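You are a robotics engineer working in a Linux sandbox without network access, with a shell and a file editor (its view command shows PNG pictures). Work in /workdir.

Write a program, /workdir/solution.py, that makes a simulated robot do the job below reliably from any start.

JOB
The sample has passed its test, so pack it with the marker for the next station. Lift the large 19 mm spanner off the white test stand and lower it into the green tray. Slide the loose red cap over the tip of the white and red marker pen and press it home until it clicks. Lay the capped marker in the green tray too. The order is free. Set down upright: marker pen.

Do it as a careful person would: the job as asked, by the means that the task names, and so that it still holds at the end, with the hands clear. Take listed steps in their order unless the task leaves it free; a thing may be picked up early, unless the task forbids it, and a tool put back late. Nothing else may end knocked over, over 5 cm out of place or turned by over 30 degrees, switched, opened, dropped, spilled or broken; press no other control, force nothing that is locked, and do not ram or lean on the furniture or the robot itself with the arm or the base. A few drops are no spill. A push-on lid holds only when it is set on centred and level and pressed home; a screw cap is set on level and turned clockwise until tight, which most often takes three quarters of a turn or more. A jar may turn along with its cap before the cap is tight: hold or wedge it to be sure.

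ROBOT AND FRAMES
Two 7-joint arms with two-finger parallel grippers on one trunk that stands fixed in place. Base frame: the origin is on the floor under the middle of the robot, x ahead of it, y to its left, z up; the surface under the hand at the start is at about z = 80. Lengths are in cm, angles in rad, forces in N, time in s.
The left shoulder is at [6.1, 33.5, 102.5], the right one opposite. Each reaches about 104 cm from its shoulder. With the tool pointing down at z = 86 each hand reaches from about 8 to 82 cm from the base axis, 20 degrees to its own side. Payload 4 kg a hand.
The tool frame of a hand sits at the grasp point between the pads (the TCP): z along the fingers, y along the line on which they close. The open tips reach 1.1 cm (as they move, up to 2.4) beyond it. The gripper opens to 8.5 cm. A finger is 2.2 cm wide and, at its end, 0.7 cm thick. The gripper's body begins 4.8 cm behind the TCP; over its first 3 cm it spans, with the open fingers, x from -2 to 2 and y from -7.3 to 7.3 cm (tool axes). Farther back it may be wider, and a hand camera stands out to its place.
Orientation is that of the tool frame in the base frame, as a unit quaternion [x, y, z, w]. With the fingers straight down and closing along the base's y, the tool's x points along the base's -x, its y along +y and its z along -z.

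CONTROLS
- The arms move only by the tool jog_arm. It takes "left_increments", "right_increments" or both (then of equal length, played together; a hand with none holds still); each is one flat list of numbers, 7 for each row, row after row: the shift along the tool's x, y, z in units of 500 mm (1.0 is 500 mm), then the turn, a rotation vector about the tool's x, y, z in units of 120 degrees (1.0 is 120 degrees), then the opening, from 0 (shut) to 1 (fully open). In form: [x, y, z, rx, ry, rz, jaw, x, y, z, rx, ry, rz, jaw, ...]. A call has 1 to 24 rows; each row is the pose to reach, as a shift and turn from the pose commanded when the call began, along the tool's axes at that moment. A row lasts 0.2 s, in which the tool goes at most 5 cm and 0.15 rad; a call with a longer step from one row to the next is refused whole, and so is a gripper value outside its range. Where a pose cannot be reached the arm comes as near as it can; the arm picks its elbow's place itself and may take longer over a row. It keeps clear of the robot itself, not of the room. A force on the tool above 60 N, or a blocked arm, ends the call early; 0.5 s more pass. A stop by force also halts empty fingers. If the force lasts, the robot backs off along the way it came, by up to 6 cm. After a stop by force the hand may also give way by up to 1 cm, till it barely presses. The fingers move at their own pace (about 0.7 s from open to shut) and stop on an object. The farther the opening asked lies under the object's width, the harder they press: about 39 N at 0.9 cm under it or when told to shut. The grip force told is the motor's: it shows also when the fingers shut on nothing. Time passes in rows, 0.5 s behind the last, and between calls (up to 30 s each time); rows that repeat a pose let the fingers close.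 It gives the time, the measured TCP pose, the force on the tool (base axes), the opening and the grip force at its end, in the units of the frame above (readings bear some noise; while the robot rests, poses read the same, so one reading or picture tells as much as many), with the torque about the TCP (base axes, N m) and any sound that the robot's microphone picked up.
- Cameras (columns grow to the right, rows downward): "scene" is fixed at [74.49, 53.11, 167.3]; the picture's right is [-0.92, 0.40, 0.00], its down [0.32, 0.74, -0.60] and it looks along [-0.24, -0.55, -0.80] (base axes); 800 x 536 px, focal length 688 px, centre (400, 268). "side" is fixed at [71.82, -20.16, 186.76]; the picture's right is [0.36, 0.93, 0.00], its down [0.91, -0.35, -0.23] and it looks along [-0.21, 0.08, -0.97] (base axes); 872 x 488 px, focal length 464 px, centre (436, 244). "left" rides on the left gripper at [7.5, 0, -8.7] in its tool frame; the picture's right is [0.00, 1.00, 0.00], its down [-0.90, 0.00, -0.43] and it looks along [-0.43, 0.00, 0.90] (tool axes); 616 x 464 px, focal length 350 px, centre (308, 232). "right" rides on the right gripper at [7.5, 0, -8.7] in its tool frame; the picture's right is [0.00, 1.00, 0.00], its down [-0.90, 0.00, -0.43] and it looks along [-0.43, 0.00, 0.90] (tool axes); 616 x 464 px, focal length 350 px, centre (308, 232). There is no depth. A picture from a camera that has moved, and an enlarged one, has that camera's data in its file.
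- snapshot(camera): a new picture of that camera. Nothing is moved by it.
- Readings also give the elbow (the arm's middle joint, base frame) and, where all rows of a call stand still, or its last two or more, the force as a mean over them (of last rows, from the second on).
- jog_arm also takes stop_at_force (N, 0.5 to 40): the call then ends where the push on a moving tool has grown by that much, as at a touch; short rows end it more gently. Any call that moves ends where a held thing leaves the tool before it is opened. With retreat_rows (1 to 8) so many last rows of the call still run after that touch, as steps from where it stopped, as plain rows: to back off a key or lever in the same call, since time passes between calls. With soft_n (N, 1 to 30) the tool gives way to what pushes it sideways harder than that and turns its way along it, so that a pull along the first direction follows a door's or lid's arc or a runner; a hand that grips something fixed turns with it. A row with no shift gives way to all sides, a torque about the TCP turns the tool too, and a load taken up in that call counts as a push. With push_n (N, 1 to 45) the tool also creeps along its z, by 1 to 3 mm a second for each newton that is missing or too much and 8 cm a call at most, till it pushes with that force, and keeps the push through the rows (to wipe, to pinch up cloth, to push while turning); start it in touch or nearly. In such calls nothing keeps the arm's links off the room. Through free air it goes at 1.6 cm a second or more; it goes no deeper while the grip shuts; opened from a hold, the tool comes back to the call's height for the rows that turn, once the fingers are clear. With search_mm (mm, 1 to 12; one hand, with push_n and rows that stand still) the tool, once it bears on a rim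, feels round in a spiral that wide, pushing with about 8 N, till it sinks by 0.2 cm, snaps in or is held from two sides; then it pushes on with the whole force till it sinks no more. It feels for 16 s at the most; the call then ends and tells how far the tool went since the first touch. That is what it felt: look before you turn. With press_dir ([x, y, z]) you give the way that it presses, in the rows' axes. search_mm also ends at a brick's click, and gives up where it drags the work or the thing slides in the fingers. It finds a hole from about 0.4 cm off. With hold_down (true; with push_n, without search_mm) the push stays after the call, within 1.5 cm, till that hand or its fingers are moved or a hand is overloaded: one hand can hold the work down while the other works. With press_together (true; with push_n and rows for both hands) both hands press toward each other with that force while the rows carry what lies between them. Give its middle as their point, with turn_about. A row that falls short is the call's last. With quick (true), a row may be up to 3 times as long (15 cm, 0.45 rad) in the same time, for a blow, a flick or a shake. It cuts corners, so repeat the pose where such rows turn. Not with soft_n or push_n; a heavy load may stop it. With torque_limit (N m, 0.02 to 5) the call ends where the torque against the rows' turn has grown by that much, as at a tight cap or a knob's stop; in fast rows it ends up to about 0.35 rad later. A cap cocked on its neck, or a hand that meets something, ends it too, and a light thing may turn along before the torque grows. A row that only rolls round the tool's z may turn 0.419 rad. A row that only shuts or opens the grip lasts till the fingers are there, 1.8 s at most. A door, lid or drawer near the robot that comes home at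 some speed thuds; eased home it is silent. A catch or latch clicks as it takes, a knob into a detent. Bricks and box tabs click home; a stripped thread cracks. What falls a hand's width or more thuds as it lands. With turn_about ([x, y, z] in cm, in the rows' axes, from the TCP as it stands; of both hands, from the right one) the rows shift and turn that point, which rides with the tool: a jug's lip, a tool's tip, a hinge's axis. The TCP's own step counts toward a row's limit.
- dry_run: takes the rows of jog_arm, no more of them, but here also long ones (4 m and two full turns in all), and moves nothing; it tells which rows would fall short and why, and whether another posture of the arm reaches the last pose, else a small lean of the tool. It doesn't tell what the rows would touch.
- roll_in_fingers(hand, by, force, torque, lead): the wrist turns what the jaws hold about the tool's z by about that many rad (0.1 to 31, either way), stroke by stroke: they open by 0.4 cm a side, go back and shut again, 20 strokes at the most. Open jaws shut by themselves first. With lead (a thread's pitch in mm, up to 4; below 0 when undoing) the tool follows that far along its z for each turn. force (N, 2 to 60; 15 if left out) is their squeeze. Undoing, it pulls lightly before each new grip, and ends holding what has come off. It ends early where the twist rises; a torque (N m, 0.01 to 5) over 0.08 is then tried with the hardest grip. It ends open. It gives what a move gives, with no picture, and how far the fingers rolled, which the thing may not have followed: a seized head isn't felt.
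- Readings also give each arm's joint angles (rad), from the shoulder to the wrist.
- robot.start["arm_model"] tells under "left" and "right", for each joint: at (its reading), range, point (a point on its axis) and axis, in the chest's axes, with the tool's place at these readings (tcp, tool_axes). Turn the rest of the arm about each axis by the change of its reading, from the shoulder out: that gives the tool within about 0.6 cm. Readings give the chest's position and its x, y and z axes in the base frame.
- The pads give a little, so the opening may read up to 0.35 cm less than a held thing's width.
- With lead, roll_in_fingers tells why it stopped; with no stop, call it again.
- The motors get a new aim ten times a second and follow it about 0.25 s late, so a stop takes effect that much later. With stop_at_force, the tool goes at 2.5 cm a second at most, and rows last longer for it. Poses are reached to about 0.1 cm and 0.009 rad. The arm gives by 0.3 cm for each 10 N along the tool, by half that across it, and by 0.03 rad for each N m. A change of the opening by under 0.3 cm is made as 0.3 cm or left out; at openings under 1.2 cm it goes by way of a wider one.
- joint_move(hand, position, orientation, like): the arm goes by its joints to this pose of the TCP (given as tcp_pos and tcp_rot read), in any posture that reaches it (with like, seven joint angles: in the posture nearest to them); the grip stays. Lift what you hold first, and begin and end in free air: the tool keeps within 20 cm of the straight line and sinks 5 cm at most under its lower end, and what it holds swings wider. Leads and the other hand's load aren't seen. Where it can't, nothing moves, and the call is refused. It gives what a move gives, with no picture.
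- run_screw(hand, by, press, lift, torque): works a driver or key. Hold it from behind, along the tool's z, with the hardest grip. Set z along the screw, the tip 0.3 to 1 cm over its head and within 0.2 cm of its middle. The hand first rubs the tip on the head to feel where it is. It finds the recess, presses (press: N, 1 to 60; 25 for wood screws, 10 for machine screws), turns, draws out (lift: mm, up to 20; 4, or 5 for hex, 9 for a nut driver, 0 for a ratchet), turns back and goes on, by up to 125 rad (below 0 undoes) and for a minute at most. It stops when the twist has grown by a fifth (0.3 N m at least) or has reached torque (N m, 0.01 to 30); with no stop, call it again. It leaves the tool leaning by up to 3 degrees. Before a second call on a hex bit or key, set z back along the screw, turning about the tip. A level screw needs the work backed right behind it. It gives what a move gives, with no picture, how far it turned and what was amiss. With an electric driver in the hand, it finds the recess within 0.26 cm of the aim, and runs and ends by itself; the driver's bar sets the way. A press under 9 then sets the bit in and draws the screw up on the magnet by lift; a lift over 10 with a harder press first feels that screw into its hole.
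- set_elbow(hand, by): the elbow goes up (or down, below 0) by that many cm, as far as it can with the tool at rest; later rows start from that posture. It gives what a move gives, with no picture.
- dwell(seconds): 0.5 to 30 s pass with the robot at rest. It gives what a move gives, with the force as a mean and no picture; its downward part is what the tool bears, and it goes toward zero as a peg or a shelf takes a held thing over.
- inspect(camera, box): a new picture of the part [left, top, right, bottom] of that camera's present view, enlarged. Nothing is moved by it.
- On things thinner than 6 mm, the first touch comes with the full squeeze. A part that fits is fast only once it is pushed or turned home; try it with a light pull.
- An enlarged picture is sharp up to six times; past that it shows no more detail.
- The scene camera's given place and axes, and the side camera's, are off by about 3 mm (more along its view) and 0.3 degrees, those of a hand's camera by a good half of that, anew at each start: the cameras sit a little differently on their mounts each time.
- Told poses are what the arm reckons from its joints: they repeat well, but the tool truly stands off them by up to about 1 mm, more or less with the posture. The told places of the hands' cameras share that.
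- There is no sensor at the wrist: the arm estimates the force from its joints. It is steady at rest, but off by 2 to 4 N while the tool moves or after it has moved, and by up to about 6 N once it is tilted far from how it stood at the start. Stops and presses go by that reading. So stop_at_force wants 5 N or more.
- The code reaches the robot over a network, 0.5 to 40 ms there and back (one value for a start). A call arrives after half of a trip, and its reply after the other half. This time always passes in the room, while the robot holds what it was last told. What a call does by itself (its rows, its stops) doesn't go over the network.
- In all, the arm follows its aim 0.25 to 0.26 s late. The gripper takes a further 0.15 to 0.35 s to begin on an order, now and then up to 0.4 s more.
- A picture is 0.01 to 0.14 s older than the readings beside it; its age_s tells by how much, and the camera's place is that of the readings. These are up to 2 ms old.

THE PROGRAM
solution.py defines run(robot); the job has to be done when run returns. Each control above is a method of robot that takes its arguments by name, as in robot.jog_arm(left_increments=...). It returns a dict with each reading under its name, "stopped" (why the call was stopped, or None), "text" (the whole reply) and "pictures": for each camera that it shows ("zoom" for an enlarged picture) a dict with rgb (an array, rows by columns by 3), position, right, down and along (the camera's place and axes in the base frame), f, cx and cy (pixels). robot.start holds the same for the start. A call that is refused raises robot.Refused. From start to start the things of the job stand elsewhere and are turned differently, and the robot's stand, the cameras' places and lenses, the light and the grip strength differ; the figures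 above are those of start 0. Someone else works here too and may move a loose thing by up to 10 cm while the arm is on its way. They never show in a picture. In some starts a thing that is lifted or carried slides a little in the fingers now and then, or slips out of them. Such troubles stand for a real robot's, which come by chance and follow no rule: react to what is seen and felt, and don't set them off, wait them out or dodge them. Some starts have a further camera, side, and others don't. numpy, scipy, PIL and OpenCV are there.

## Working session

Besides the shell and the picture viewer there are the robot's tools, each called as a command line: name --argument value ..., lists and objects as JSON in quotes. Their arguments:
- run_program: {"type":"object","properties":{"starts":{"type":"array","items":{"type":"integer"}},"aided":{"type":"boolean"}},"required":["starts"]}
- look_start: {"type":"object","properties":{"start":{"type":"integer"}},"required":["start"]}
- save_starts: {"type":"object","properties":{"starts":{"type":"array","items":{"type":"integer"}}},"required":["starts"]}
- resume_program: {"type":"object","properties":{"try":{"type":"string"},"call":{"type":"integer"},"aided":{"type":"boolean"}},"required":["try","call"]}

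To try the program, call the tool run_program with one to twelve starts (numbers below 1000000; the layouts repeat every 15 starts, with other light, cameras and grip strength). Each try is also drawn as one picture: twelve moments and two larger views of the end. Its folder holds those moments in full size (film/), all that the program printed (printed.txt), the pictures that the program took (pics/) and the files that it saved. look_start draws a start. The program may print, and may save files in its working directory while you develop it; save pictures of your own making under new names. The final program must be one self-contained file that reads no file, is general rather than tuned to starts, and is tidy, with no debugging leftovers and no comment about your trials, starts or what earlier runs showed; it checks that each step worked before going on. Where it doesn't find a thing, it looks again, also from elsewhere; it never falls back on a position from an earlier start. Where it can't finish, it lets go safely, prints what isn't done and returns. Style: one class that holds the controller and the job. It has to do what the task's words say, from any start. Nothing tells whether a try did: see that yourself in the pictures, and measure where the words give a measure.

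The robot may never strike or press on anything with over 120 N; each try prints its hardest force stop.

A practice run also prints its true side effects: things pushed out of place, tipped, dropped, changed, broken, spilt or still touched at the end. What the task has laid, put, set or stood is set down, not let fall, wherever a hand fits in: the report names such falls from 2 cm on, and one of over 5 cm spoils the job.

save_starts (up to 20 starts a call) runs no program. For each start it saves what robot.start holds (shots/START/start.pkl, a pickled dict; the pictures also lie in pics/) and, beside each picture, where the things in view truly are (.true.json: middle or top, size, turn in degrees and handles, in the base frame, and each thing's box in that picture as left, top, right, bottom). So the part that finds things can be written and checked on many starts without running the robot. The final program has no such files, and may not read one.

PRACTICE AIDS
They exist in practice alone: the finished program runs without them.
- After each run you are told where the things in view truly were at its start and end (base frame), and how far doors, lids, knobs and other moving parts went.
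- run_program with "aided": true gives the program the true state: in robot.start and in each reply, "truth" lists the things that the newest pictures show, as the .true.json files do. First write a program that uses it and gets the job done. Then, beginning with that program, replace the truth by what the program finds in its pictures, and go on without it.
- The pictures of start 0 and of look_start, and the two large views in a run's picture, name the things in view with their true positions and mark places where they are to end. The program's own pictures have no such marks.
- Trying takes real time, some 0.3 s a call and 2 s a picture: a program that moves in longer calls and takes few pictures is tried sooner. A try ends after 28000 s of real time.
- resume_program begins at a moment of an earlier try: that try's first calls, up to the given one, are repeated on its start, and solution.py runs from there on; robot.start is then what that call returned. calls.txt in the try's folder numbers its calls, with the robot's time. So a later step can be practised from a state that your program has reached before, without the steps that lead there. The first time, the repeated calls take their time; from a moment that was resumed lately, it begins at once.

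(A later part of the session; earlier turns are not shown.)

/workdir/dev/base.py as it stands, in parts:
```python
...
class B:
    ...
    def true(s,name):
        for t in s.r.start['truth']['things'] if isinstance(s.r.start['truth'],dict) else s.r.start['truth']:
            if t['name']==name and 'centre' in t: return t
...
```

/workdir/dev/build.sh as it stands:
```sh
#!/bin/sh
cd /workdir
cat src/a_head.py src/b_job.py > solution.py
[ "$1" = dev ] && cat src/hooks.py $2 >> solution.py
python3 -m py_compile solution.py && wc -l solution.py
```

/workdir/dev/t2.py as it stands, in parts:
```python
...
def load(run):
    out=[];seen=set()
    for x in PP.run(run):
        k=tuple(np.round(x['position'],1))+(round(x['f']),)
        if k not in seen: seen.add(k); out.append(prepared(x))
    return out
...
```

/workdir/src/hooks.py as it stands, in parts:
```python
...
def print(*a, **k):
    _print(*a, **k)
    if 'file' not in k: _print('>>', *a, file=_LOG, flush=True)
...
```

```bash
cd /workdir; sed -n 480,1020p src/b_job.py
```

```text
        area = point[:2] + np.array([[-25], [25]])
        return self.search(name, pictures or self.look(point, 20), area)

    def find(self, name):
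        """Make sure that the thing's place is known, looking from elsewhere if need be."""
        if name in self.rests:
            return
        if self.missing.count(name) > 1:
            raise RuntimeError(f"the {name} is nowhere to be seen")
        if name in self.lost:
            point = self.lost[name] = np.append(self.lost[name][:2], BENCH + 2)
            for hand in sorted(SIDE, key=lambda hand: -SIDE[hand] * point[1]):
                if not self.held[hand]:
                    if name != "tray":
                        self.make_way(OTHER[hand], point)
                    pictures = []
                    while len(pictures) < 3 and self.watch(hand, point, (38, 46, 56), unlike=pictures):
                        pictures.append(self.snapshot(hand))
                    if self.look_for(name, pictures):
                        return
        for posts in (POSTS[:1], POSTS[1:]):
            if self.search(name, self.sweep(posts)):
                return
        self.missing.append(name)
        raise RuntimeError(f"the {name} wasn't found")

    def find_mouth(self, hand):
        """Look along the lying cap to tell its open end from its closed one."""
        cap = self.rests["cap"]
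        heading = np.degrees(np.arctan2(cap[1, 0], cap[0, 0]))
        sides = heading + np.add.outer((0, 180), (0, -15, 15, -30, 30)).ravel()
        if not self.watch(hand, cap[:3, 3], (22, 28, 36, 46), (45, 55), sides):
            raise RuntimeError("the cap's ends can't be seen")
        pictures = self.look(cap[:3, 3], 6, [hand])
        if not self.look_for("cap", pictures):
            raise RuntimeError("the cap isn't where it was")
        cap = self.rests["cap"]
        if not stands(cap):
            if (pictures[0]["position"] - cap[:3, 3]) @ cap[:3, 0] > 0:
                cap = cap @ turned(Z, 180)
            self.rests["cap"] = cap if hollowness(cap, pictures[0]) > 0.25 else cap @ turned(Z, 180)

    def slid(self, hand, pictures, up_to=np.inf):
        """The pose that the held thing has slid to between the pads, or None if it isn't seen."""
        name, guess = self.held[hand], self.held_pose(hand)
        fits = np.array([fit(name, guess, pictures, (size, 0.1, 0.6 * size, 0, 8 * size, 0.4), size / 2, up_to=up_to)
                         for size in (0.25, 0.7, 1.4)])
        scores = match(name, fits, pictures, 0.1, up_to)
        return fits[np.argmax(scores > 0.9 * scores.max())] if scores.max() > 0.7 * SEEN[name] else None

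    def note_grip(self, hand, thing):
        """Note the held thing's pose, brought into the plane midway between the pads."""
        grip = inv(self.tool(hand)) @ thing
        grip[:3, :3] = pose(turn=swing(grip[:3, 0], unit(grip[:3, 0] * (1, 0, 1))))[:3, :3] @ grip[:3, :3]
        grip[1, 3] = 0
        if self.held[hand] in ROUND:
            grip[:3, 1] = -np.copysign(Y, grip[0, 0])
            grip[:3, 2] = np.cross(grip[:3, 0], grip[:3, 1])
        self.grip[hand] = grip

    def look_in_hand(self, hand, pictures=None):
        """Measure the held thing's pose anew. Returns whether it is seen."""
        thing = self.slid(hand, pictures or [self.snapshot(hand)])
        if thing is not None:
            self.note_grip(hand, thing)
        return thing is not None

    def survey(self):
        """Find the things of the job and map what else stands on the bench."""
        pictures = [self.first_pictures[hand] for hand in SIDE] + self.sweep(POSTS[:1])
        for name in ("tray", "cap", "marker", "spanner"):
            if not self.search(name, pictures):
                self.attempt(self.find, name)
        spanner = self.rests.get("spanner")
        if spanner is not None and spanner[2, 3] > PLATE_TOP:
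            self.pad = np.append(spanner[:2, 3] + BALANCE * spanner[:2, 0], PAD_TOP)
        self.map_bench(pictures + [self.snapshot(name) for name in self.first_pictures if name not in SIDE])

    def map_bench(self, pictures):
        """Carve away all the space through which the bare bench or the tray is seen."""
        cells = level_grid(1.0, BENCH)[:, :, 0]
        small = np.vstack(self.loose_balls("spanner") or [(55, 0, BENCH)])[:, :2]
        off = cdist(cells.reshape(-1, 3)[:, :2], small).min(axis=1).reshape(cells.shape[:2])
        seeds = off < 4
        for _ in range(2):
            masks = [bare_pixels(picture, cells[seeds]) for picture in pictures]
            self.bare = seen_through(pictures, masks, cells) | (off < 2.5)
            self.front = cells[np.argmax(self.bare.sum(axis=1) > 15), 0, 0]
            by_tray = (abs(self.tray_depth(cells) + 7) < 4) & (abs(cells[..., 0] - self.front - 10) < 7)
            seeds = ndimage.binary_erosion(self.bare) | by_tray
        if "tray" in self.rests:
            masks = [mask | tray_pixels(picture, self.rests["tray"]) for picture, mask in zip(pictures, masks)]
        voxels = level_grid(1.0, BENCH + np.arange(CLUTTER) + 0.5)
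        filled = np.cumprod(~seen_through(pictures, masks, voxels), axis=2).astype(bool)
        filled[~filled[:, :, 2] | (off < 2.5) | (cells[..., 0] < self.front + 2)] = False
        filled[self.tray_depth(cells) > -2] = False
        if self.pad is not None:
            by_spanner = (abs(carried(inv(self.rests["spanner"]), cells)[..., :2]) < (17, 8)).all(axis=-1)
            filled[by_spanner, int(PLATE_TOP - BENCH - 1):] = False
        self.bare = ndimage.binary_closing(self.bare, iterations=2) & ~filled[:, :, 0]
        self.bare |= (self.tray_depth(cells) > -2) & (cells[..., 0] >= self.front)
        filled = np.pad(filled, ((0, 0), (0, 0), (0, 15)))
        self.field = ndimage.distance_transform_edt(~filled) - ndimage.distance_transform_edt(filled) + filled - 0.5

    def open_bench(self):
        """A map of how far each place on the bench is from its edge and from anything on it."""
        cells = level_grid(1.0, BENCH)[:, :, 0]
        free = self.bare & (self.tray_depth(cells) < -1)
        for balls in self.loose_balls():
            free &= (cdist(cells.reshape(-1, 3)[:, :2], balls[:, :2]).min(axis=1) > 1.5).reshape(free.shape)
        return cells, ndimage.distance_transform_edt(free)

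    # ---- Picking up and setting down ----

    def grasps(self, name):
        """Tool poses from which the resting thing can be gripped, and what speaks against each."""
        thing = self.rests[name]
        down = turned(X, 180)
        if stands(thing):
            heading, lean = np.array(list(product(range(0, 360, 15), range(-45, 46, 5)))).T
            tools = thing @ pose((ROUND[name][-1][1] - 1.3, 0, 0)) @ turned(Y, 90) @ turned(Z, heading)
            return backed(tools @ turned(Y, lean) @ down, 1.1), ((lean - 15) / 16) ** 2
        stations, best_station, best_lean, heading_costs = LYING_GRASPS[name]
        station, flipped, lean, roll = np.array(list(product(
            stations, (0, 1), range(-45, 46, 5), range(-32, 33, 8)))).T
        tools = (thing @ pose(np.outer(station, X)) @ turned(X, roll) @ turned(Y, lean)
                 @ turned(Z, 180 * flipped) @ down)
        # The tips go as far past the thing's axis as the ground below allows.
        deeper = 0.7 * propped(thing)
        headroom = np.minimum(tools[:, 2, 3] - self.ground(tools[:, :3, 3]), 1.7 + deeper) - 0.1
        tilt = abs(tools[:, 2, :3])
        past = np.minimum((headroom - 1.1 * tilt[:, 0] - 1.6 * tilt[:, 1]) / tilt[:, 2], 1.2 + deeper)
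        bite = past + 0.55 * np.tan(np.radians(abs(lean)))
        costs = (((station - best_station) / 3) ** 2 + ((lean - best_lean) / 22) ** 2 + (roll / 16) ** 2
                 + (np.maximum(0.6 - bite, 0) / 0.3) ** 2 + np.take(heading_costs, flipped.astype(int)))
        return tools @ pose(np.outer(past - finger_tip(1.7), Z)), costs

    def close_in(self, hand, name, grasp, looks):
        """Come down to just over the thing, with up to two looks. Returns the grasp, or None if it moved."""
        for look, standoff in enumerate((STANDOFF, 4.5)):
            if look:
                self.opening[hand] = 4.0
                self.move(hand, backed(grasp, standoff))
            if look < looks:
                before = self.rests[name]
                if not self.search(name, self.look(before[:3, 3], 20, [hand])):
                    return None
                distance, angle = gap_between(before, self.rests[name])
                if distance > 1.2 or angle > 8:
                    return None
                grasp = self.rests[name] @ inv(before) @ grasp
        return grasp

    def pick(self, hand, name, limit=25):
        """Lift a thing. Returns False if this hand has no good way to grip it."""
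        if self.held[hand] and not self.put(hand):
            raise RuntimeError(f"the {hand} hand isn't free")
        for looks in (2, 2, 2, 1, 1, 0):
            self.find(name)
            self.make_way(OTHER[hand], self.rests[name][:3, 3])
            if name == "cap" and hand == "left" and not stands(self.rests[name]):
                self.find_mouth(hand)
            tools, costs = self.grasps(name)
            self.opening[hand] = 6.5
            index = self.approach(hand, tools, backed(tools, STANDOFF), costs, limit, opening=3.0, target=name)
            if index is None:
                return False
            grasp = self.close_in(hand, name, tools[index], looks)
            if grasp is not None:
                break
            self.move(hand, backed(tools[index], STANDOFF))
        thing = self.rests.pop(name)
        self.lost[name] = thing[:3, 3]
        self.set_down.discard(name)
        self.failed += [thing, grasp]
        crowding = self.crowding(hand, grasp[None], 4.0, name, low=True)[0]
        self.opening[hand] = max(4.0 - 2 * crowding, 2.6)
        self.move(hand, backed(grasp, 4.5))
        rest = self.feel(hand, grasp)
        if rest > 0.7:
            raise RuntimeError(f"the fingers met something on their way to the {name}")
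        self.move(hand, backed(grasp, rest + 0.15 * (rest > 0)))
        self.seize(hand, name, thing)
        del self.failed[-2:]
        self.lift(hand)
        return True

    def seize(self, hand, name, thing):
        """Shut the fingers on the thing at this pose."""
        opening = self.opening[hand]
        self.set_opening(hand, 0.0)
        if not 1.0 < self.now[hand + "_width"] < 2.3:
            self.set_opening(hand, opening)
            raise RuntimeError(f"the {hand} hand didn't get hold of the {name}")
        self.held[hand] = name
        self.note_grip(hand, thing)

    def lift(self, hand):
        """Raise the gripped thing, after drawing it out from under whatever may overhang it."""
        way, heading = np.array(list(product(range(9), range(0, 360, 15)))).T
        tools = pose(way[:, None] * turned(Z, heading)[:, :3, 0] + 0.3 * Z) @ self.tool(hand)
        load = carried(tools @ self.grip[hand], thing_balls(self.held[hand])[:, :3])
        room = self.room(load).min(axis=1)
        if room[0] < 0.8 and load[0, :, 2].max() < BENCH + 2:
            costs = way / 4 + 2 * np.maximum(2 - room, 0) ** 2 + self.crowding(hand, tools, low=True) ** 2
            self.feel(hand, tools[costs.argmin()])
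        self.move(hand, raised(self.tool(hand), 2.5), 0.6)

    def let_go(self, hand, way=6):
        self.held[hand] = None
        self.set_opening(hand, 4.0)
        self.move(hand, backed(self.tool(hand), way))

    def bench_spots(self, hand):
        """Poses for the held thing on the open bench within reach of both hands, with costs."""
        name = self.held[hand]
        cells, free = self.open_bench()
        places = cells[::2, ::2][free[::2, ::2] > 2.5]
        along_fingers = -self.grip[hand][2, 0]
        if name in ("cap", "pen") and along_fingers > (0.8 if name == "cap" else 0.3):
            rest = pose((0, 0, -ROUND[name][0][0])) @ turned(Y, -90)
        else:
            rest = pose((0, 0, LYING[name]))
        spots = (pose(places)[:, None] @ turned(Z, np.arange(0, 360, 15)) @ rest).reshape(-1, 4, 4)
        under = carried(spots, thing_balls(name)[:, :3])[..., :2] - AREA[0]
        room = ndimage.map_coordinates(free, np.moveaxis(under, -1, 0), order=1).min(axis=1)
        far = [np.maximum(norm((spots[:, :3, 3] - shoulder)[:, :2], axis=1) - 63, 0) / 4
               for shoulder in self.shoulder.values()]
        return spots, np.maximum(6 - room, 0) ** 2 / 8 + BARRED * (room < 1) + np.square(far).sum(axis=0)

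    def near(self, name, points, distance):
        """By how much each set of points comes nearer than that to a thing, seen from above."""
        if name not in self.rests:
            return 0
        balls = moved(self.rests[name], thing_balls(name))
        gaps = norm(points[..., None, :2] - balls[:, :2], axis=-1) - balls[:, 3]
        return np.maximum(distance - gaps.min(axis=(-2, -1)), 0)

    def tray_spots(self, hand):
        """Poses in the tray, with costs: the pen upright in a corner, the spanner across it."""
        floor = raised(self.rests["tray"], TRAY_FLOOR)
        if self.held[hand] == "pen":
            corners = np.array(list(product((-1, 1), (-1, 1), [0]))) * (TRAY - 3.8)
            spots = floor @ pose(corners)[:, None] @ turned(Z, np.arange(0, 360, 15)) @ turned(Y, -90)
            spots = raised(spots.reshape(-1, 4, 4), -ROUND["pen"][0][0])
            overhang = np.maximum(self.front + 2 - spots[:, 0, 3], 0)
            aside = (spots[:, 1, 3] - floor[1, 3]) / 30
            return spots, 1 - aside + 2 * overhang + self.near("spanner", spots[:, None, :3, 3], 4) ** 2
        spots = floor @ turned(Z, np.arange(0, 360, 2)) @ pose((-0.2, 0, LYING["spanner"]))
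        points = carried(spots, OUTLINES["spanner"][0])
        room = self.tray_depth(points).min(axis=1)
        return spots, 6 * (room.max() - room) + BARRED * (room < 0.8) + self.near("pen", points, 5) ** 2

    def put(self, hand, in_tray=False, limit=25):
        """Set the held thing down. Returns False if this hand can't reach a good place for it."""
        name, mate = self.held[hand], OTHER[hand]
        hover = TRAY[2] + 2.5 if in_tray else 3.5
        for looks in range(4):
            if in_tray:
                self.find("tray")
            before = self.tool(hand)
            spots, costs = self.tray_spots(hand) if in_tray else self.bench_spots(hand)
            tools = spots @ inv(self.grip[hand])
            index = self.approach(hand, tools, raised(tools, hover), costs + 1 + tools[:, 2, 2], limit + looks)
            if index is None:
                return False
            if looks and gap_between(before, self.tool(hand))[0] < 2.5:
                break
            if in_tray and not self.held[mate]:
                self.watch(mate, self.rests["tray"][:3, 3] + 4 * Z)
            pictures = self.look(self.held_pose(hand)[:3, 3], 26 if in_tray else 17)
            if name != "cap":
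                self.look_in_hand(hand, pictures)
            tray = self.rests.get("tray")
            if in_tray and self.look_for("tray", pictures):
                # Half hidden by the arm, it shows whether it has moved rather than exactly where it is.
                distance, angle = gap_between(tray, self.rests.pop("tray"))
                if distance < 2 and angle < 5:
                    self.rests["tray"] = tray
        # Fingers that reach past the thing touch down before it does.
        balls = moved(tools[index], self.balls(hand))
        goal = raised(tools[index], BENCH + in_tray * TRAY_FLOOR - (balls[:, 2] - balls[:, 3]).min())
        if self.feel(hand, raised(goal, 1.5)) > 0.3 or self.feel(hand, raised(goal, -2), 0.15) > 3.2:
            self.failed.append(tools[index])
            self.move(hand, raised(goal, hover))
            if in_tray:
                self.rests.pop("tray", None)
            raise RuntimeError(f"the {name} met something on its way down")
        if not stands(spots[index]):
            self.move(hand, raised(self.tool(hand), 0.2))
        self.rests[name] = spots[index]
        self.set_down.add(name)
        self.let_go(hand, STANDOFF if in_tray else 6)
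        if in_tray:
            self.look_for(name)
        return True

    def lower(self, hand):
        """Set the held thing down on whatever is below it."""
        self.feel(hand, raised(self.tool(hand), BENCH - self.tool(hand)[2, 3]))
        self.lost[self.held[hand]] = self.held_pose(hand)[:3, 3]
        self.let_go(hand)

    def fetch(self, hand, name):
        """Get a thing into a hand; the other hand brings it nearer if need be."""
        mate = OTHER[hand]
        if self.held[hand] == name or self.held[mate] != name and self.pick(hand, name):
            return
        brought = (self.held[mate] == name or self.pick(mate, name)) and self.put(mate)
        if not (brought and self.pick(hand, name)):
            raise RuntimeError(f"the {name} is out of reach")

    # ---- Working with both hands ----

    def workplaces(self):
        """A few places on the open bench between the arms, the best first, each with its worth."""
        cells, free = self.open_bench()
        worth = np.minimum(free, 11) - 0.15 * norm(cells[..., :2] - (55, 0), axis=-1)
        for _ in range(4):
            best = np.unravel_index(worth.argmax(), worth.shape)
            yield cells[best], worth[best]
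            worth[norm(cells - cells[best], axis=-1) < 5] = -BARRED

    def turn_spanner_over(self):
        """Pass the spanner from the left hand to the right one, which grips it from its other face."""
        self.fetch("left", "spanner")
        self.park("right")
        place, _ = next(self.workplaces())
        height, heading, dip, roll = np.array(list(product(
            (13, 16, 19, 22), range(-30, 31, 15), range(0, 31, 10), range(0, 360, 15)))).T
        tools = pose(place + np.outer(height, Z)) @ turned(Z, heading) @ turned(X, 90 + dip) @ turned(Z, roll)
        station, lean, flipped = np.array(list(product((-4.5, 4.5), range(-40, 41, 10), (0, 180)))).T
        grasps = pose(np.outer(station, X)) @ turned(Y, lean) @ turned(Z, flipped) @ pose(-1.2 * Z)
        grasps = pose(inv(self.grip["left"])[0, 3] * X) @ grasps
        taking = tools[:, None] @ self.grip["left"] @ grasps
        costs = (2 * self.strain("right", taking) + 4 * (1 + taking[..., 2, 2]) + (lean / 30) ** 2).min(axis=1)
        if self.approach("left", tools, tools, costs + height / 6 - dip / 15) is None:
            raise RuntimeError("there is no room for turning the spanner over")
        self.look_in_hand("left", self.look(self.held_pose("left")[:3, 3], 17))
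        spanner = self.held_pose("left")
        grasps = spanner @ grasps
        self.opening["right"] = 5.0
        index = self.approach("right", grasps, backed(grasps, STANDOFF), (lean / 30) ** 2, alone=True)
        if index is None or self.feel("right", grasps[index]) > 0.7:
            raise RuntimeError("the right hand doesn't get at the spanner")
        self.seize("right", "spanner", spanner @ turned(X, 180))
        self.let_go("left", STANDOFF)
        self.park("left")

    def meeting(self):
        """A pose for the marker low over the open bench, and the cap's roll about it."""
        rolls = turned(X, np.arange(0, 360, 15))
        marker_tool, cap_tool = inv(self.grip["right"]), pose((CAP_HOME, 0, 0)) @ inv(self.grip["left"])
        # Cameras at right angles see the joint best, and the hands must not meet.
        right = moved(marker_tool, hand_balls(4.0))
        lefts = [moved(tool, hand_balls(1.8)) for tool in rolls @ cap_tool]
        gaps = np.array([(cdist(right[:, :3], left[:, :3]) - right[:, 3:] - left[:, 3]).min() for left in lefts])
        pairs = 6 * rolls[:, 1, 1] ** 2 + 3 * np.maximum(2 - gaps, 0) ** 2
        steps = np.arange(len(rolls))
        stroke = pose(np.outer((0, 3.5, 7), X))[:, None]
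        options = []
        for (place, worth), height, heading, rise in product(
                self.workplaces(), (7, 9, 12), range(60, 121, 15), (20, 35, 45, 55)):
            markers = pose(place + height * Z) @ turned(Z, heading) @ turned(Y, -rise) @ pose(-3 * X) @ rolls
            costs = {}
            for hand, tools in (("right", markers[None] @ marker_tool), ("left", markers @ stroke @ cap_tool)):
                crossed = np.maximum(18 - SIDE[hand] * (backed(tools, HAND)[..., 1, 3] - place[1]), 0) / 8
                costs[hand] = (self.strain(hand, tools) + 2 * (1 + tools[..., 2, 2]) ** 2 + crossed ** 2
                               + 30 * self.crowding(hand, tools, alone=True) ** 2 + self.misgiving(tools)
                               + self.crowding(hand, raised(tools, -2), alone=True) ** 2).max(axis=0)
            total = costs["right"][:, None] + costs["left"][(steps[:, None] + steps) % len(rolls)] + pairs
            roll, apart = np.unravel_index(total.argmin(), total.shape)
            options.append((total.min() + height / 6 - worth / 3, markers[roll], rolls[apart]))
        return min(options, key=lambda option: option[0])[1:]

    def cap_goal(self, roll, along):
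        """The left tool's pose that puts the cap on the marker's axis, so far along it."""
        return self.held_pose("right") @ roll @ pose((along, 0, 0)) @ inv(self.grip["left"])

    def cap_on_marker(self):
        """The cap's pose in the marker's frame."""
        return inv(self.held_pose("right")) @ self.held_pose("left")

    def sight_joint(self):
        """Let each hand's camera measure, against its own part, how the other part sits in its pads."""
        span = {"left": CAP_FRONT, "right": np.inf}
        for hand in ("right", "left"):
            mate, pictures = OTHER[hand], [self.snapshot(hand)]
            own, other = self.held_pose(hand), self.held_pose(mate)
            found = fit(self.held[hand], own, pictures, (0.4, 0.2, 0, 0, 0, 0), 0.25, up_to=span[hand])
            along, aside, _ = (inv(own) @ found)[:3, 3]
            seen = self.slid(mate, pictures, span[mate])
            if seen is None:
                return False
            seen = pose(-aside * own[:3, 1]) @ seen
            if hand == "right":
                self.note_grip(hand, own @ pose(along * X))
            else:
                seen = seen @ pose((inv(seen) @ other)[0, 3] * X)
            self.note_grip(mate, seen)
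        return True

    def align(self, roll):
        """Bring the cap's mouth just before the nib, on the marker's axis. Returns whether it is there."""
        for gap in (2.2, 1.3, 1.3, 1.3, 1.3, 1.3):
            self.move("left", self.cap_goal(roll, CAP_AT_NIB + gap))
            if self.sight_joint():
                cap = self.cap_on_marker()
                offset = norm((cap[:3, 3] + ROUND["cap"][0][0] * cap[:3, 0])[1:])
                if gap < 2 and offset < 0.15 and norm(cap[1:3, 0]) < np.radians(3):
                    self.move("left", self.cap_goal(roll, CAP_AT_NIB + 0.5))
                    return True
        return False

    def cap_marker(self):
        marker, roll = self.meeting()
        self.make_way("left", marker[:3, 3] - 8 * Y)
        self.failed.append(marker @ inv(self.grip["right"]))
        self.go("right", self.failed[-1])
        self.look_in_hand("right")
        self.go("left", self.cap_goal(roll, CAP_AT_NIB + 4))
        self.clicked = False
        for tries in range(4):
            if not self.align(roll) and tries < 2:
                continue
            self.feel("left", self.cap_goal(roll, CAP_HOME - 0.3), 0.25)
            push = dict(push_n=18 + 4 * tries, press_dir=(-self.grip["left"][:3, 0]).tolist())
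            short = self.cap_on_marker()[0, 3] - CAP_HOME
            if short < 1:
                self.jog("left", [self.tool("left")] * 10, **push)
            elif tries and short < 2.5:
                self.jog("left", [self.tool("left")] * 10, search_mm=3, **push)
            if self.clicked:
                break
            self.move("left", self.cap_goal(roll, CAP_AT_NIB + 3))
            self.look_in_hand("right")
        else:
            self.put("left")
            raise RuntimeError("the cap doesn't click home")
        self.capped = True
        self.held["left"] = "pen"
        self.grip["left"] = self.grip["left"] @ pose((-CAP_HOME, 0, 0))
        self.let_go("right")
        self.look_in_hand("left")
        self.park("right")

    # ---- The job ----

    def packed(self, name):
        if name not in self.set_down or name not in self.rests:
            return False
        thing = self.rests[name]
        points = carried(thing, thing_balls(name)[:, :3])
        settled = stands(thing) if name == "pen" else points[:, 2].max() < BENCH + 2.5
        return settled and self.tray_depth(points).min() > -0.3

    def pack_pen(self):
        if not self.capped:
            self.fetch("left", "cap")
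            self.fetch("right", "marker")
            self.fetch("left", "cap")
            if all(self.held.values()):
                self.cap_marker()
        if self.capped:
            self.fetch("left", "pen")
            if not (self.put("left", True) or self.put("left")):
                raise RuntimeError("there is no place for the marker")

    def pack_spanner(self):
        if "spanner" not in self.held.values():
            self.find("spanner")
            on_stand = self.rests["spanner"][2, 3] > PLATE_TOP
            if not (self.pick("left", "spanner", 5 if on_stand else 25) or self.pick("right", "spanner")
                    or self.pick("left", "spanner")):
                raise RuntimeError("the spanner is out of reach")
        hand = "left" if self.held["left"] == "spanner" else "right"
        if not (self.put(hand, True, 25 if hand == "left" else 6) or self.put(hand)):
            raise RuntimeError("there is no place for the spanner")

    def check_tray(self):
        """See where the tray, the pen and the spanner are now, and which face of the spanner is up."""
        self.find("tray")
        self.park("right")
        middle = self.rests["tray"][:3, 3] + 4 * Z
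        if not self.held["left"]:
            self.watch("left", middle, (42, 52))
        pictures = self.look(middle, 22)
        for name in ("tray", "pen", "spanner"):
            if name in self.rests and not self.look_for(name, pictures):
                self.find(name)
        if pictures and self.packed("spanner"):
            up, down = match("jaw", self.rests["spanner"] @ turned(X, (0, 180)), pictures)
            self.face_down = down > up + 0.08

    def attempt(self, step, *arguments):
        """Do a step; if it fails, tell why and draw the empty hands back."""
        try:
            step(*arguments)
        except (RuntimeError, self.robot.Refused) as trouble:
            print(f"Setback: {trouble}.")
            if step != self.draw_back:
                self.attempt(self.draw_back)

    def draw_back(self):
        for hand in SIDE:
            if not self.held[hand] and self.tool(hand)[2, 3] < BENCH + 8:
                self.move(hand, backed(self.tool(hand), 6))

    def empty_hands(self):
        for hand in SIDE:
            for step in (self.put, self.put, self.put, self.lower):
                if self.held[hand]:
                    self.attempt(step, hand)

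    def work(self):
        self.survey()
        for _ in range(4):
            if self.face_down:
                self.face_down = False
                self.attempt(self.turn_spanner_over)
            for name, step in (("pen", self.pack_pen), ("spanner", self.pack_spanner)):
                for _ in range(6):
                    if not self.packed(name):
                        self.attempt(step)
                self.empty_hands()
            self.attempt(self.check_tray)
            if self.packed("pen") and self.packed("spanner") and not self.face_down:
                break
        for hand in SIDE:
            self.attempt(self.park, hand)
        undone = [text for text, done in (("the cap is not on the marker", self.capped),
                                          ("the marker does not stand in the tray", self.packed("pen")),
                                          ("the spanner does not lie in the tray", self.packed("spanner")),
                                          ("the spanner is upside down", not self.face_down))
                  if not done]
        print("Not done: " + "; ".join(undone) + "." if undone else "Done.")


def run(robot):
    Packer(robot).work()
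```

```bash
cd /workdir; cat src/hooks.py; ls runs | tail; for d in runs/022*; do echo $d; grep -i 'hand_over\|turn_spanner\|setback\|RuntimeError' $d/log.txt | cut -c1-160 | head -14; done
```

```text
# ---------------- development hooks ----------------
import time as _time, traceback as _tb, pickle as _pickle
_LOG = open('log.txt', 'w'); _CALLS = open('calls.pkl', 'wb')
def _log(*a):
    print(*a, file=_LOG, flush=True)
def _show(T):
    return '(%.2f %.2f %.2f h%.1f e%.1f)' % (*T[:3, 3], np.degrees(np.arctan2(T[1, 0], T[0, 0])), np.degrees(np.arcsin(np.clip(T[2, 0], -1, 1))))
_TRUE = {}; _NAMES = {'marker': 'marker pen', 'pen': 'marker pen', 'cap': 'marker cap', 'spanner': 'spanner', 'tray': 'pass tray'}
class _Spy:
    def __init__(s, robot): s.r = robot; s.start = robot.start; s.Refused = robot.Refused; s.n = 0; s.t = 0; s.pics = 0
    def __getattr__(s, name):
        def call(**kw):
            s.n += 1
            try: reply = getattr(s.r, name)(**kw)
            except s.r.Refused as e: _log('   REFUSED', name, e); raise
            s.t = reply.get('time_s', s.t)
            if name in ('jog_arm', 'joint_move', 'dry_run'):
                _pickle.dump((s.n, name, kw, {k: v for k, v in reply.items() if k not in ('pictures', 'truth')}), _CALLS); _CALLS.flush()
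            if s.n > 520: raise SystemError('too many calls')
            if name in ('snapshot', 'inspect'):
                s.pics += 1
                for t in reply.get('truth') or []:
                    if 'centre' in t: _TRUE[t['name']] = (t['centre'], t.get('yaw'), t.get('tilt'), s.n)
            extra = [l for l in reply['text'].split('\n') if l and not l.startswith(('left_', 'right_', 'chest', 'time_s', 'left joints allow', 'right joints allow', 'stops so far'))]
            opts = {k: v for k, v in kw.items() if 'increments' not in k}
            if name == 'jog_arm' and (extra or opts):
                h = 'left' if 'left_increments' in kw else 'right'
                _log('   #%d jog' % s.n, h, list(opts), reply[h + '_tcp_pos'], 'F', reply[h + '_contact_force'], 'w', reply[h + '_width'], ' | '.join(extra).replace('the force on the tool changed by as much as was asked','touch').split('; the commanded')[0][:170])
            if name == 'dry_run' and 'short' in reply['text']: _log('   #%d dry' % s.n, __import__('re').sub(r'row [\d, ]+ \(', '(', reply['text'])[:130].replace('\n', ' | '))
            return reply
        return call
def _wrap(name, after):
    plain = getattr(Packer, name)
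    def wrapped(self, *a, **k):
        t0 = _time.process_time()
        result = plain(self, *a, **k)
        _log('#%d %.0fs %s' % (self.robot.n, self.robot.t, name), after(self, result, *a, **k), 'cpu %.1f' % (_time.process_time() - t0))
        return result
    setattr(Packer, name, wrapped)
_LAST = []
_match = match
def match(name, poses, pictures, *a, **k):
    r = _match(name, poses, pictures, *a, **k)
    if len(poses) in (1, 3): _LAST.extend(np.round(r, 2).tolist())
    return r
def _scores():
    r = list(_LAST)[-7:]; _LAST.clear(); return r
_wrap('search', lambda s, r, name, pics, *a: f"{name} {_show(s.rests[name]) if r else 'NOT SEEN'} {_scores()} n{len(pics)} true {_TRUE.get(_NAMES[name])}")
_wrap('look_in_hand', lambda s, r, hand, *a: f"{hand} {r} grip {_show(s.grip[hand])} at {_show(s.held_pose(hand))} {_scores()} true {_TRUE.get(_NAMES[s.held[hand]])}")
_wrap('close_in', lambda s, r, hand, name, g, l: f"{hand} {name} " + ('None' if r is None else 'tool %s z %s in thing %s crowd %.2f' % (_show(r), np.round(r[:3, 2], 2), np.round((inv(s.rests[name]) @ r)[:3, 3], 2), s.crowding(hand, r[None], 4.0, name, True)[0])))
_wrap('find_mouth', lambda s, r, hand: f"{_show(s.rests['cap'])} true {_TRUE.get('marker cap')}")
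_hol = hollowness
def hollowness(c, p):
    r = _hol(c, p); _log('   hollow %.2f' % r, np.round(carried(inv(c), p['position'][None])[0])); return r
_wrap('pick', lambda s, r, hand, name, *a: f"{hand} {name} {r} " + (f"grip {_show(s.grip[hand])} w {s.now[hand + '_width']}" if r else ''))
_wrap('put', lambda s, r, hand, tray=False, *a: f"{hand} tray={tray} {r} " + ' '.join(f'{k}{_show(v)}' for k, v in s.rests.items()))
_wrap('meeting', lambda s, r: f"{_show(r[0])} right z {np.round((r[0] @ inv(s.grip['right']))[:3, 2], 2)} left z {np.round((r[0] @ r[1] @ inv(s.grip['left']))[:3, 2], 2)}")
_wrap('sight_joint', lambda s, r: f"{r} {np.round(s.cap_on_marker()[:3, 3], 2)} tilt {np.round(np.degrees(s.cap_on_marker()[1:3, 0]), 1)} L {_show(s.grip['left'])} R {_show(s.grip['right'])} {_scores()}")
_wrap('cap_marker', lambda s, r: '')
_wrap('check_tray', lambda s, r: f'face down {s.face_down}')
_wrap('seize', lambda s, r, hand, name, T: f"{hand} {name} {_show(T)} z {np.round(s.tool(hand)[:3, 2], 2)} F {s.now[hand + '_contact_force']} w {s.now[hand + '_width']}")
_wrap('survey', lambda s, r: (_pickle.dump({k: v for k, v in s.__dict__.items() if k in ('bare', 'field', 'pad', 'rests')}, open('map.pkl', 'wb')), f'pad {s.pad}')[1])
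_print = print
def print(*a, **k):
    _print(*a, **k)
    if 'file' not in k: _print('>>', *a, file=_LOG, flush=True)
def run(robot):
    spy = _Spy(robot)
    try: Packer(spy).work()
    except Exception: print(_tb.format_exc()[-1200:])
    print('calls', spy.n, 'pictures', spy.pics, 'time', spy.t)
020_start41
020_start42
020_start43
020_start44
021_start41
021_start46
021_start50
022_start43
022_start50
022_start52
runs/022_start43
>> Setback: the left hand didn't get hold of the spanner.
runs/022_start50
runs/022_start52
>> Setback: the spanner slipped out of the right hand.
>> Setback: the spanner slipped out of the left hand.
>> Setback: the spanner slipped out of the left hand.
>> Setback: the spanner slipped out of the left hand.
>> Setback: the spanner slipped out of the left hand.
```

```bash
cd /workdir; python3 -c "
import json,glob
for f in sorted(glob.glob('shots/0/pics/*scene*true.json')):
    d=json.load(open(f)); print(json.dumps(d)[:2500])
"; grep -v ' dry \|stop_at_force\|sight_joint' runs/022_start43/log.txt | cut -c1-190 | tail -42
```

```text
{"time_s": 0.0, "things": [{"name": "spanner", "centre": [78.2, -27.9, 85.6], "size": [25.8, 4.1, 1.1], "yaw": -82.0, "tilt": 0, "foot_top_z": [85.0, 86.1], "box": [140, 151, 214, 261]}, {"name": "pass tray", "top": [56.3, 21.8, 80.4], "size": [26.4, 19.4], "yaw": 8.0}, {"name": "marker pen", "centre": [61.9, -6.9, 80.9], "size": [1.8, 1.8, 11.8], "yaw": -90.0, "tilt": 90, "foot_top_z": [79.8, 81.9], "box": [283, 268, 358, 300]}, {"name": "bottle cap", "centre": [65.2, -33.0, 88.8], "size": [2.4, 2.4, 1.8], "yaw": -123.0, "tilt": 0, "foot_top_z": [87.9, 89.7], "box": [235, 137, 251, 154]}, {"name": "bottle cap", "centre": [64.7, -38.0, 88.8], "size": [2.4, 2.4, 1.8], "yaw": -98.0, "tilt": 0, "foot_top_z": [87.9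, 89.7], "box": [230, 116, 246, 134]}, {"name": "marker cap", "centre": [55.9, -17.0, 82.2], "size": [1.8, 2.0, 4.4], "yaw": -90.0, "tilt": 0, "foot_top_z": [80.0, 84.4], "box": [326, 210, 340, 235]}, {"name": "nickel electrolyte bottle", "centre": [65.2, -33.0, 84.7], "size": [4.4, 4.4, 9.4], "yaw": -123.0, "tilt": 0, "foot_top_z": [80.0, 89.4], "box": [233, 141, 265, 191]}, {"name": "chrome electrolyte bottle", "centre": [64.7, -38.0, 84.7], "size": [4.4, 4.4, 9.4], "yaw": -98.0, "tilt": 0, "foot_top_z": [80.0, 89.4], "box": [228, 119, 259, 161]}, {"name": "pass tray", "centre": [56.3, 21.8, 83.0], "size": [27.0, 20.0, 6.0], "yaw": 8.0, "tilt": 0, "foot_top_z": [80.0, 86.0], "box": [305, 317, 564, 536]}, {"name": "water beaker", "centre": [64.0, -43.4, 83.1], "size": [5.4, 5.4, 6.2], "yaw": -138.0, "tilt": 0, "foot_top_z": [80.0, 86.2], "box": [219, 104, 256, 143]}, {"name": "test cell", "centre": [81.3, -30.4, 97.1], "handles": [[82.8, -30.4, 107.4]], "moves": "slides", "axis": [0.0, 0.0, 1.0], "now": -0.2, "shut_open": [-0.2, 0.4], "box": [90, 85, 161, 163]}, {"name": "balance knob", "centre": [72.4, -8.3, 86.5], "handles": [[71.9, -8.3, 86.5]], "moves": "turns", "axis": [0.99, -0.03, -0.13], "pivot": [72.8, -8.3, 86.4], "now": 0.0, "shut_open": [-120.0, 120.0], "box": [237, 274, 253, 288]}, {"name": "stop key", "centre": [73.7, 5.0, 87.9], "handles": [[73.5, 5.0, 87.9]], "moves": "slides", "axis": [0.99, -0.03, -0.13], "now": -0.0, "shut_open": [0.0, 0.2]}, {"name": "waste beaker", "centre": [63.5, -49.6, 83.1], "size": [5.4, 5.4, 6.2], "yaw": -140.0, "tilt": 0, "foot_top_z": [80.0, 86.2], "box": [213, 83, 249, 128]}, {"name": "rubber pad", "centre": [77.5, -28.8, 84.5], "size": [6.1, 6.1, 1.4], "yaw": -90.0, "tilt": 0, "foot_top_z": [83.8, 85.2
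#168 272s pick left spanner True grip (0.02 0.00 1.95 h0.0 e0.1) w 1.55 cpu 0.7
#172 281s look_in_hand left True grip (0.05 0.00 1.96 h-0.0 e-4.8) at (60.44 -1.90 92.60 h75.3 e-65.1) [0.21, 0.2, 0.2] true ([60.5, -1.7, 92.3], 76.0, 70, 172) cpu 0.2
#178 296s seize right spanner (60.44 -1.90 92.60 h75.3 e-65.1) z [0.26 0.96 0.09] F [0.0, 1.9, -2.9] w 1.55 cpu 0.0
#188 318s look_in_hand right True grip (4.21 0.00 2.95 h0.0 e15.3) at (57.98 0.99 83.71 h90.3 e4.6) [0.28, 0.28, 0.27] true ([58.0, 1.4, 83.9], 90.0, 176, 188) cpu 0.4
#196 330s put right tray=False True tray(71.26 32.57 80.00 h160.4 e0.0) pen(64.03 42.53 86.30 h100.4 e90.0) spanner(58.00 1.00 80.50 h90.0 e0.0) cpu 3.9
#201 338s search spanner (57.89 1.46 80.50 h90.4 e0.0) [0.26] n1 true ([58.0, 1.4, 80.5], 90.0, 180, 201) cpu 0.1
#203 340s search spanner (57.82 0.99 80.50 h90.3 e0.0) [0.2] n1 true ([58.0, 1.4, 80.5], 90.0, 180, 203) cpu 0.1
#203 340s close_in left spanner tool (57.82 0.99 82.45 h90.3 e0.0) z [ 0.  0. -1.] in thing [-0.    0.    1.95] crowd 0.00 cpu 0.3
#207 345s seize left spanner (57.82 0.99 80.50 h90.3 e0.0) z [ 0.01 -0.   -1.  ] F [2.5, -2.4, 1.0] w 1.55 cpu 0.0
#208 347s pick left spanner True grip (-0.01 0.00 1.95 h-0.0 e-0.2) w 1.55 cpu 0.8
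#215 361s look_in_hand left True grip (0.45 0.00 1.70 h0.0 e-0.1) at (71.54 32.58 89.68 h12.2 e-0.0) [0.24, 0.24, 0.24] true ([71.5, 32.6, 89.4], 12.0, 180, 215) cpu 0.4
#215 361s search tray (71.22 32.54 80.00 h160.0 e0.0) [0.23] n2 true ([71.0, 32.5, 83.0], 160.0, 0, 215) cpu 0.3
#225 375s search spanner (70.88 32.81 80.90 h12.0 e0.0) [0.28] n2 true ([70.9, 32.6, 80.9], 13.0, 180, 225) cpu 0.2
#225 375s put left tray=True True pen(64.03 42.53 86.30 h100.4 e90.0) tray(71.26 32.57 80.00 h160.4 e0.0) spanner(70.88 32.81 80.90 h12.0 e0.0) cpu 3.2
#230 382s search tray (71.31 32.58 80.00 h160.3 e0.0) [0.29] n1 true ([71.1, 32.5, 83.0], 160.0, 0, 230) cpu 0.2
#230 382s search pen (64.08 42.55 86.30 h100.4 e90.0) [0.3] n1 true ([63.9, 42.3, 86.3], -93.0, 0, 230) cpu 0.1
#230 382s search spanner (70.96 32.75 80.90 h12.7 e0.0) [0.36] n1 true ([70.9, 32.6, 80.9], 13.0, 180, 230) cpu 0.1
#230 382s check_tray face down True cpu 0.7
#233 386s search spanner (70.95 32.69 80.90 h12.5 e0.0) [0.32] n1 true ([70.9, 32.6, 80.9], 13.0, 180, 233) cpu 0.1
#235 388s search spanner (70.58 32.54 80.90 h12.0 e0.0) [0.26] n1 true ([70.9, 32.6, 80.9], 13.0, 180, 235) cpu 0.2
#235 388s close_in left spanner tool (70.58 32.54 82.85 h12.0 e0.0) z [ 0. -0. -1.] in thing [0.   0.   1.95] crowd 0.00 cpu 0.4
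#239 394s seize left spanner (70.58 32.54 80.90 h12.0 e0.0) z [-0. -0. -1.] F [1.6, -1.4, 2.9] w 1.55 cpu 0.0
#240 395s pick left spanner True grip (0.01 0.00 1.99 h0.0 e-0.3) w 1.55 cpu 0.8
#244 404s look_in_hand left True grip (-0.00 0.00 2.00 h-0.0 e-5.0) at (60.49 -1.98 92.61 h74.5 e-65.2) [0.21, 0.21, 0.21] true ([60.5, -1.8, 92.3], 74.0, 110, 244) cpu 0.2
#250 418s seize right spanner (60.49 -1.98 92.61 h74.5 e-65.2) z [0.26 0.96 0.09] F [-1.7, 2.3, -1.8] w 1.55 cpu 0.0
#260 440s look_in_hand right True grip (3.99 0.00 2.96 h-0.0 e14.6) at (57.91 -1.17 83.72 h90.4 e5.2) [0.31, 0.31, 0.31] true ([57.9, -0.7, 84.0], 90.0, 4, 260) cpu 0.4
#268 452s put right tray=False True tray(71.31 32.58 80.00 h160.3 e0.0) pen(64.08 42.55 86.30 h100.4 e90.0) spanner(58.00 -1.00 80.50 h90.0 e0.0) cpu 3.9
#273 460s search spanner (57.82 -0.38 80.50 h89.2 e0.0) [0.24] n1 true ([58.0, -0.5, 80.5], 90.0, 0, 273) cpu 0.1
#275 462s search spanner (57.84 -0.94 80.50 h89.6 e0.0) [0.2] n1 true ([58.0, -0.5, 80.5], 90.0, 0, 275) cpu 0.1
#275 462s close_in left spanner tool (57.84 -0.94 82.45 h89.6 e0.0) z [ 0. -0. -1.] in thing [-0.    0.    1.95] crowd 0.00 cpu 0.3
#279 468s seize left spanner (57.84 -0.94 80.50 h89.6 e0.0) z [-0. -0. -1.] F [2.1, -0.2, 0.5] w 1.55 cpu 0.0
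#280 469s pick left spanner True grip (0.01 0.00 2.04 h0.0 e-0.2) w 1.55 cpu 0.8
#287 483s look_in_hand left True grip (0.45 0.00 1.75 h-0.0 e0.1) at (71.56 32.63 89.73 h12.3 e-0.2) [0.25, 0.25, 0.25] true ([71.5, 32.7, 89.4], 12.0, 0, 287) cpu 0.4
#287 483s search tray (71.24 32.54 80.00 h160.0 e0.0) [0.23] n2 true ([71.1, 32.5, 83.0], 160.0, 0, 287) cpu 0.3
#297 498s search spanner (70.86 32.52 80.90 h12.4 e0.0) [0.27] n2 true ([71.1, 32.5, 80.9], 12.0, 0, 297) cpu 0.2
#297 498s put left tray=True True pen(64.08 42.55 86.30 h100.4 e90.0) tray(71.31 32.58 80.00 h160.3 e0.0) spanner(70.86 32.52 80.90 h12.4 e0.0) cpu 3.3
#302 505s search tray (71.31 32.56 80.00 h160.3 e0.0) [0.29] n1 true ([71.1, 32.5, 83.0], 160.0, 0, 302) cpu 0.1
#302 505s search pen (64.08 42.53 86.30 h100.4 e90.0) [0.31] n1 true ([64.0, 42.3, 86.3], -93.0, 0, 302) cpu 0.1
#302 505s search spanner (71.13 32.69 80.90 h12.3 e0.0) [0.36] n1 true ([71.1, 32.5, 80.9], 12.0, 0, 302) cpu 0.1
#302 505s check_tray face down False cpu 0.8
>> Done.
>> calls 304 pictures 60 time 507.8
```

View /workdir/start0/pics/000_scene.png

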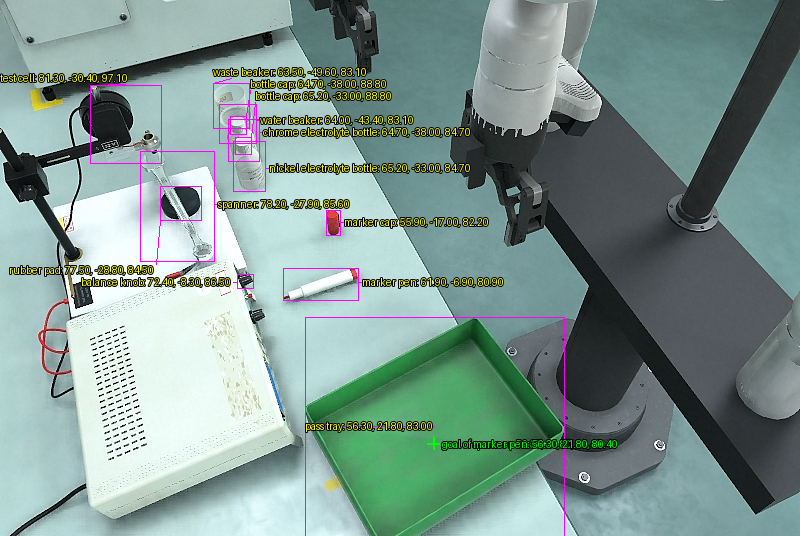

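```bash
cd /workdir; cp -r src src_v4; dev/build.sh; awk 'length>115{print FILENAME": "FNR": "length}' solution.py; python3 -m pyflakes solution.py 2>&1 | head; grep -n 'truth\|open(\|trial\|start 0' solution.py; ls runs/022_start43
```

```text
1421 solution.py
solution.py: 927: 117
solution.py: 984: 116
python3.13: No module named pyflakes
calls.pkl
calls.txt
film
film.png
log.txt
map.pkl
pics
printed.txt
solution.py
```

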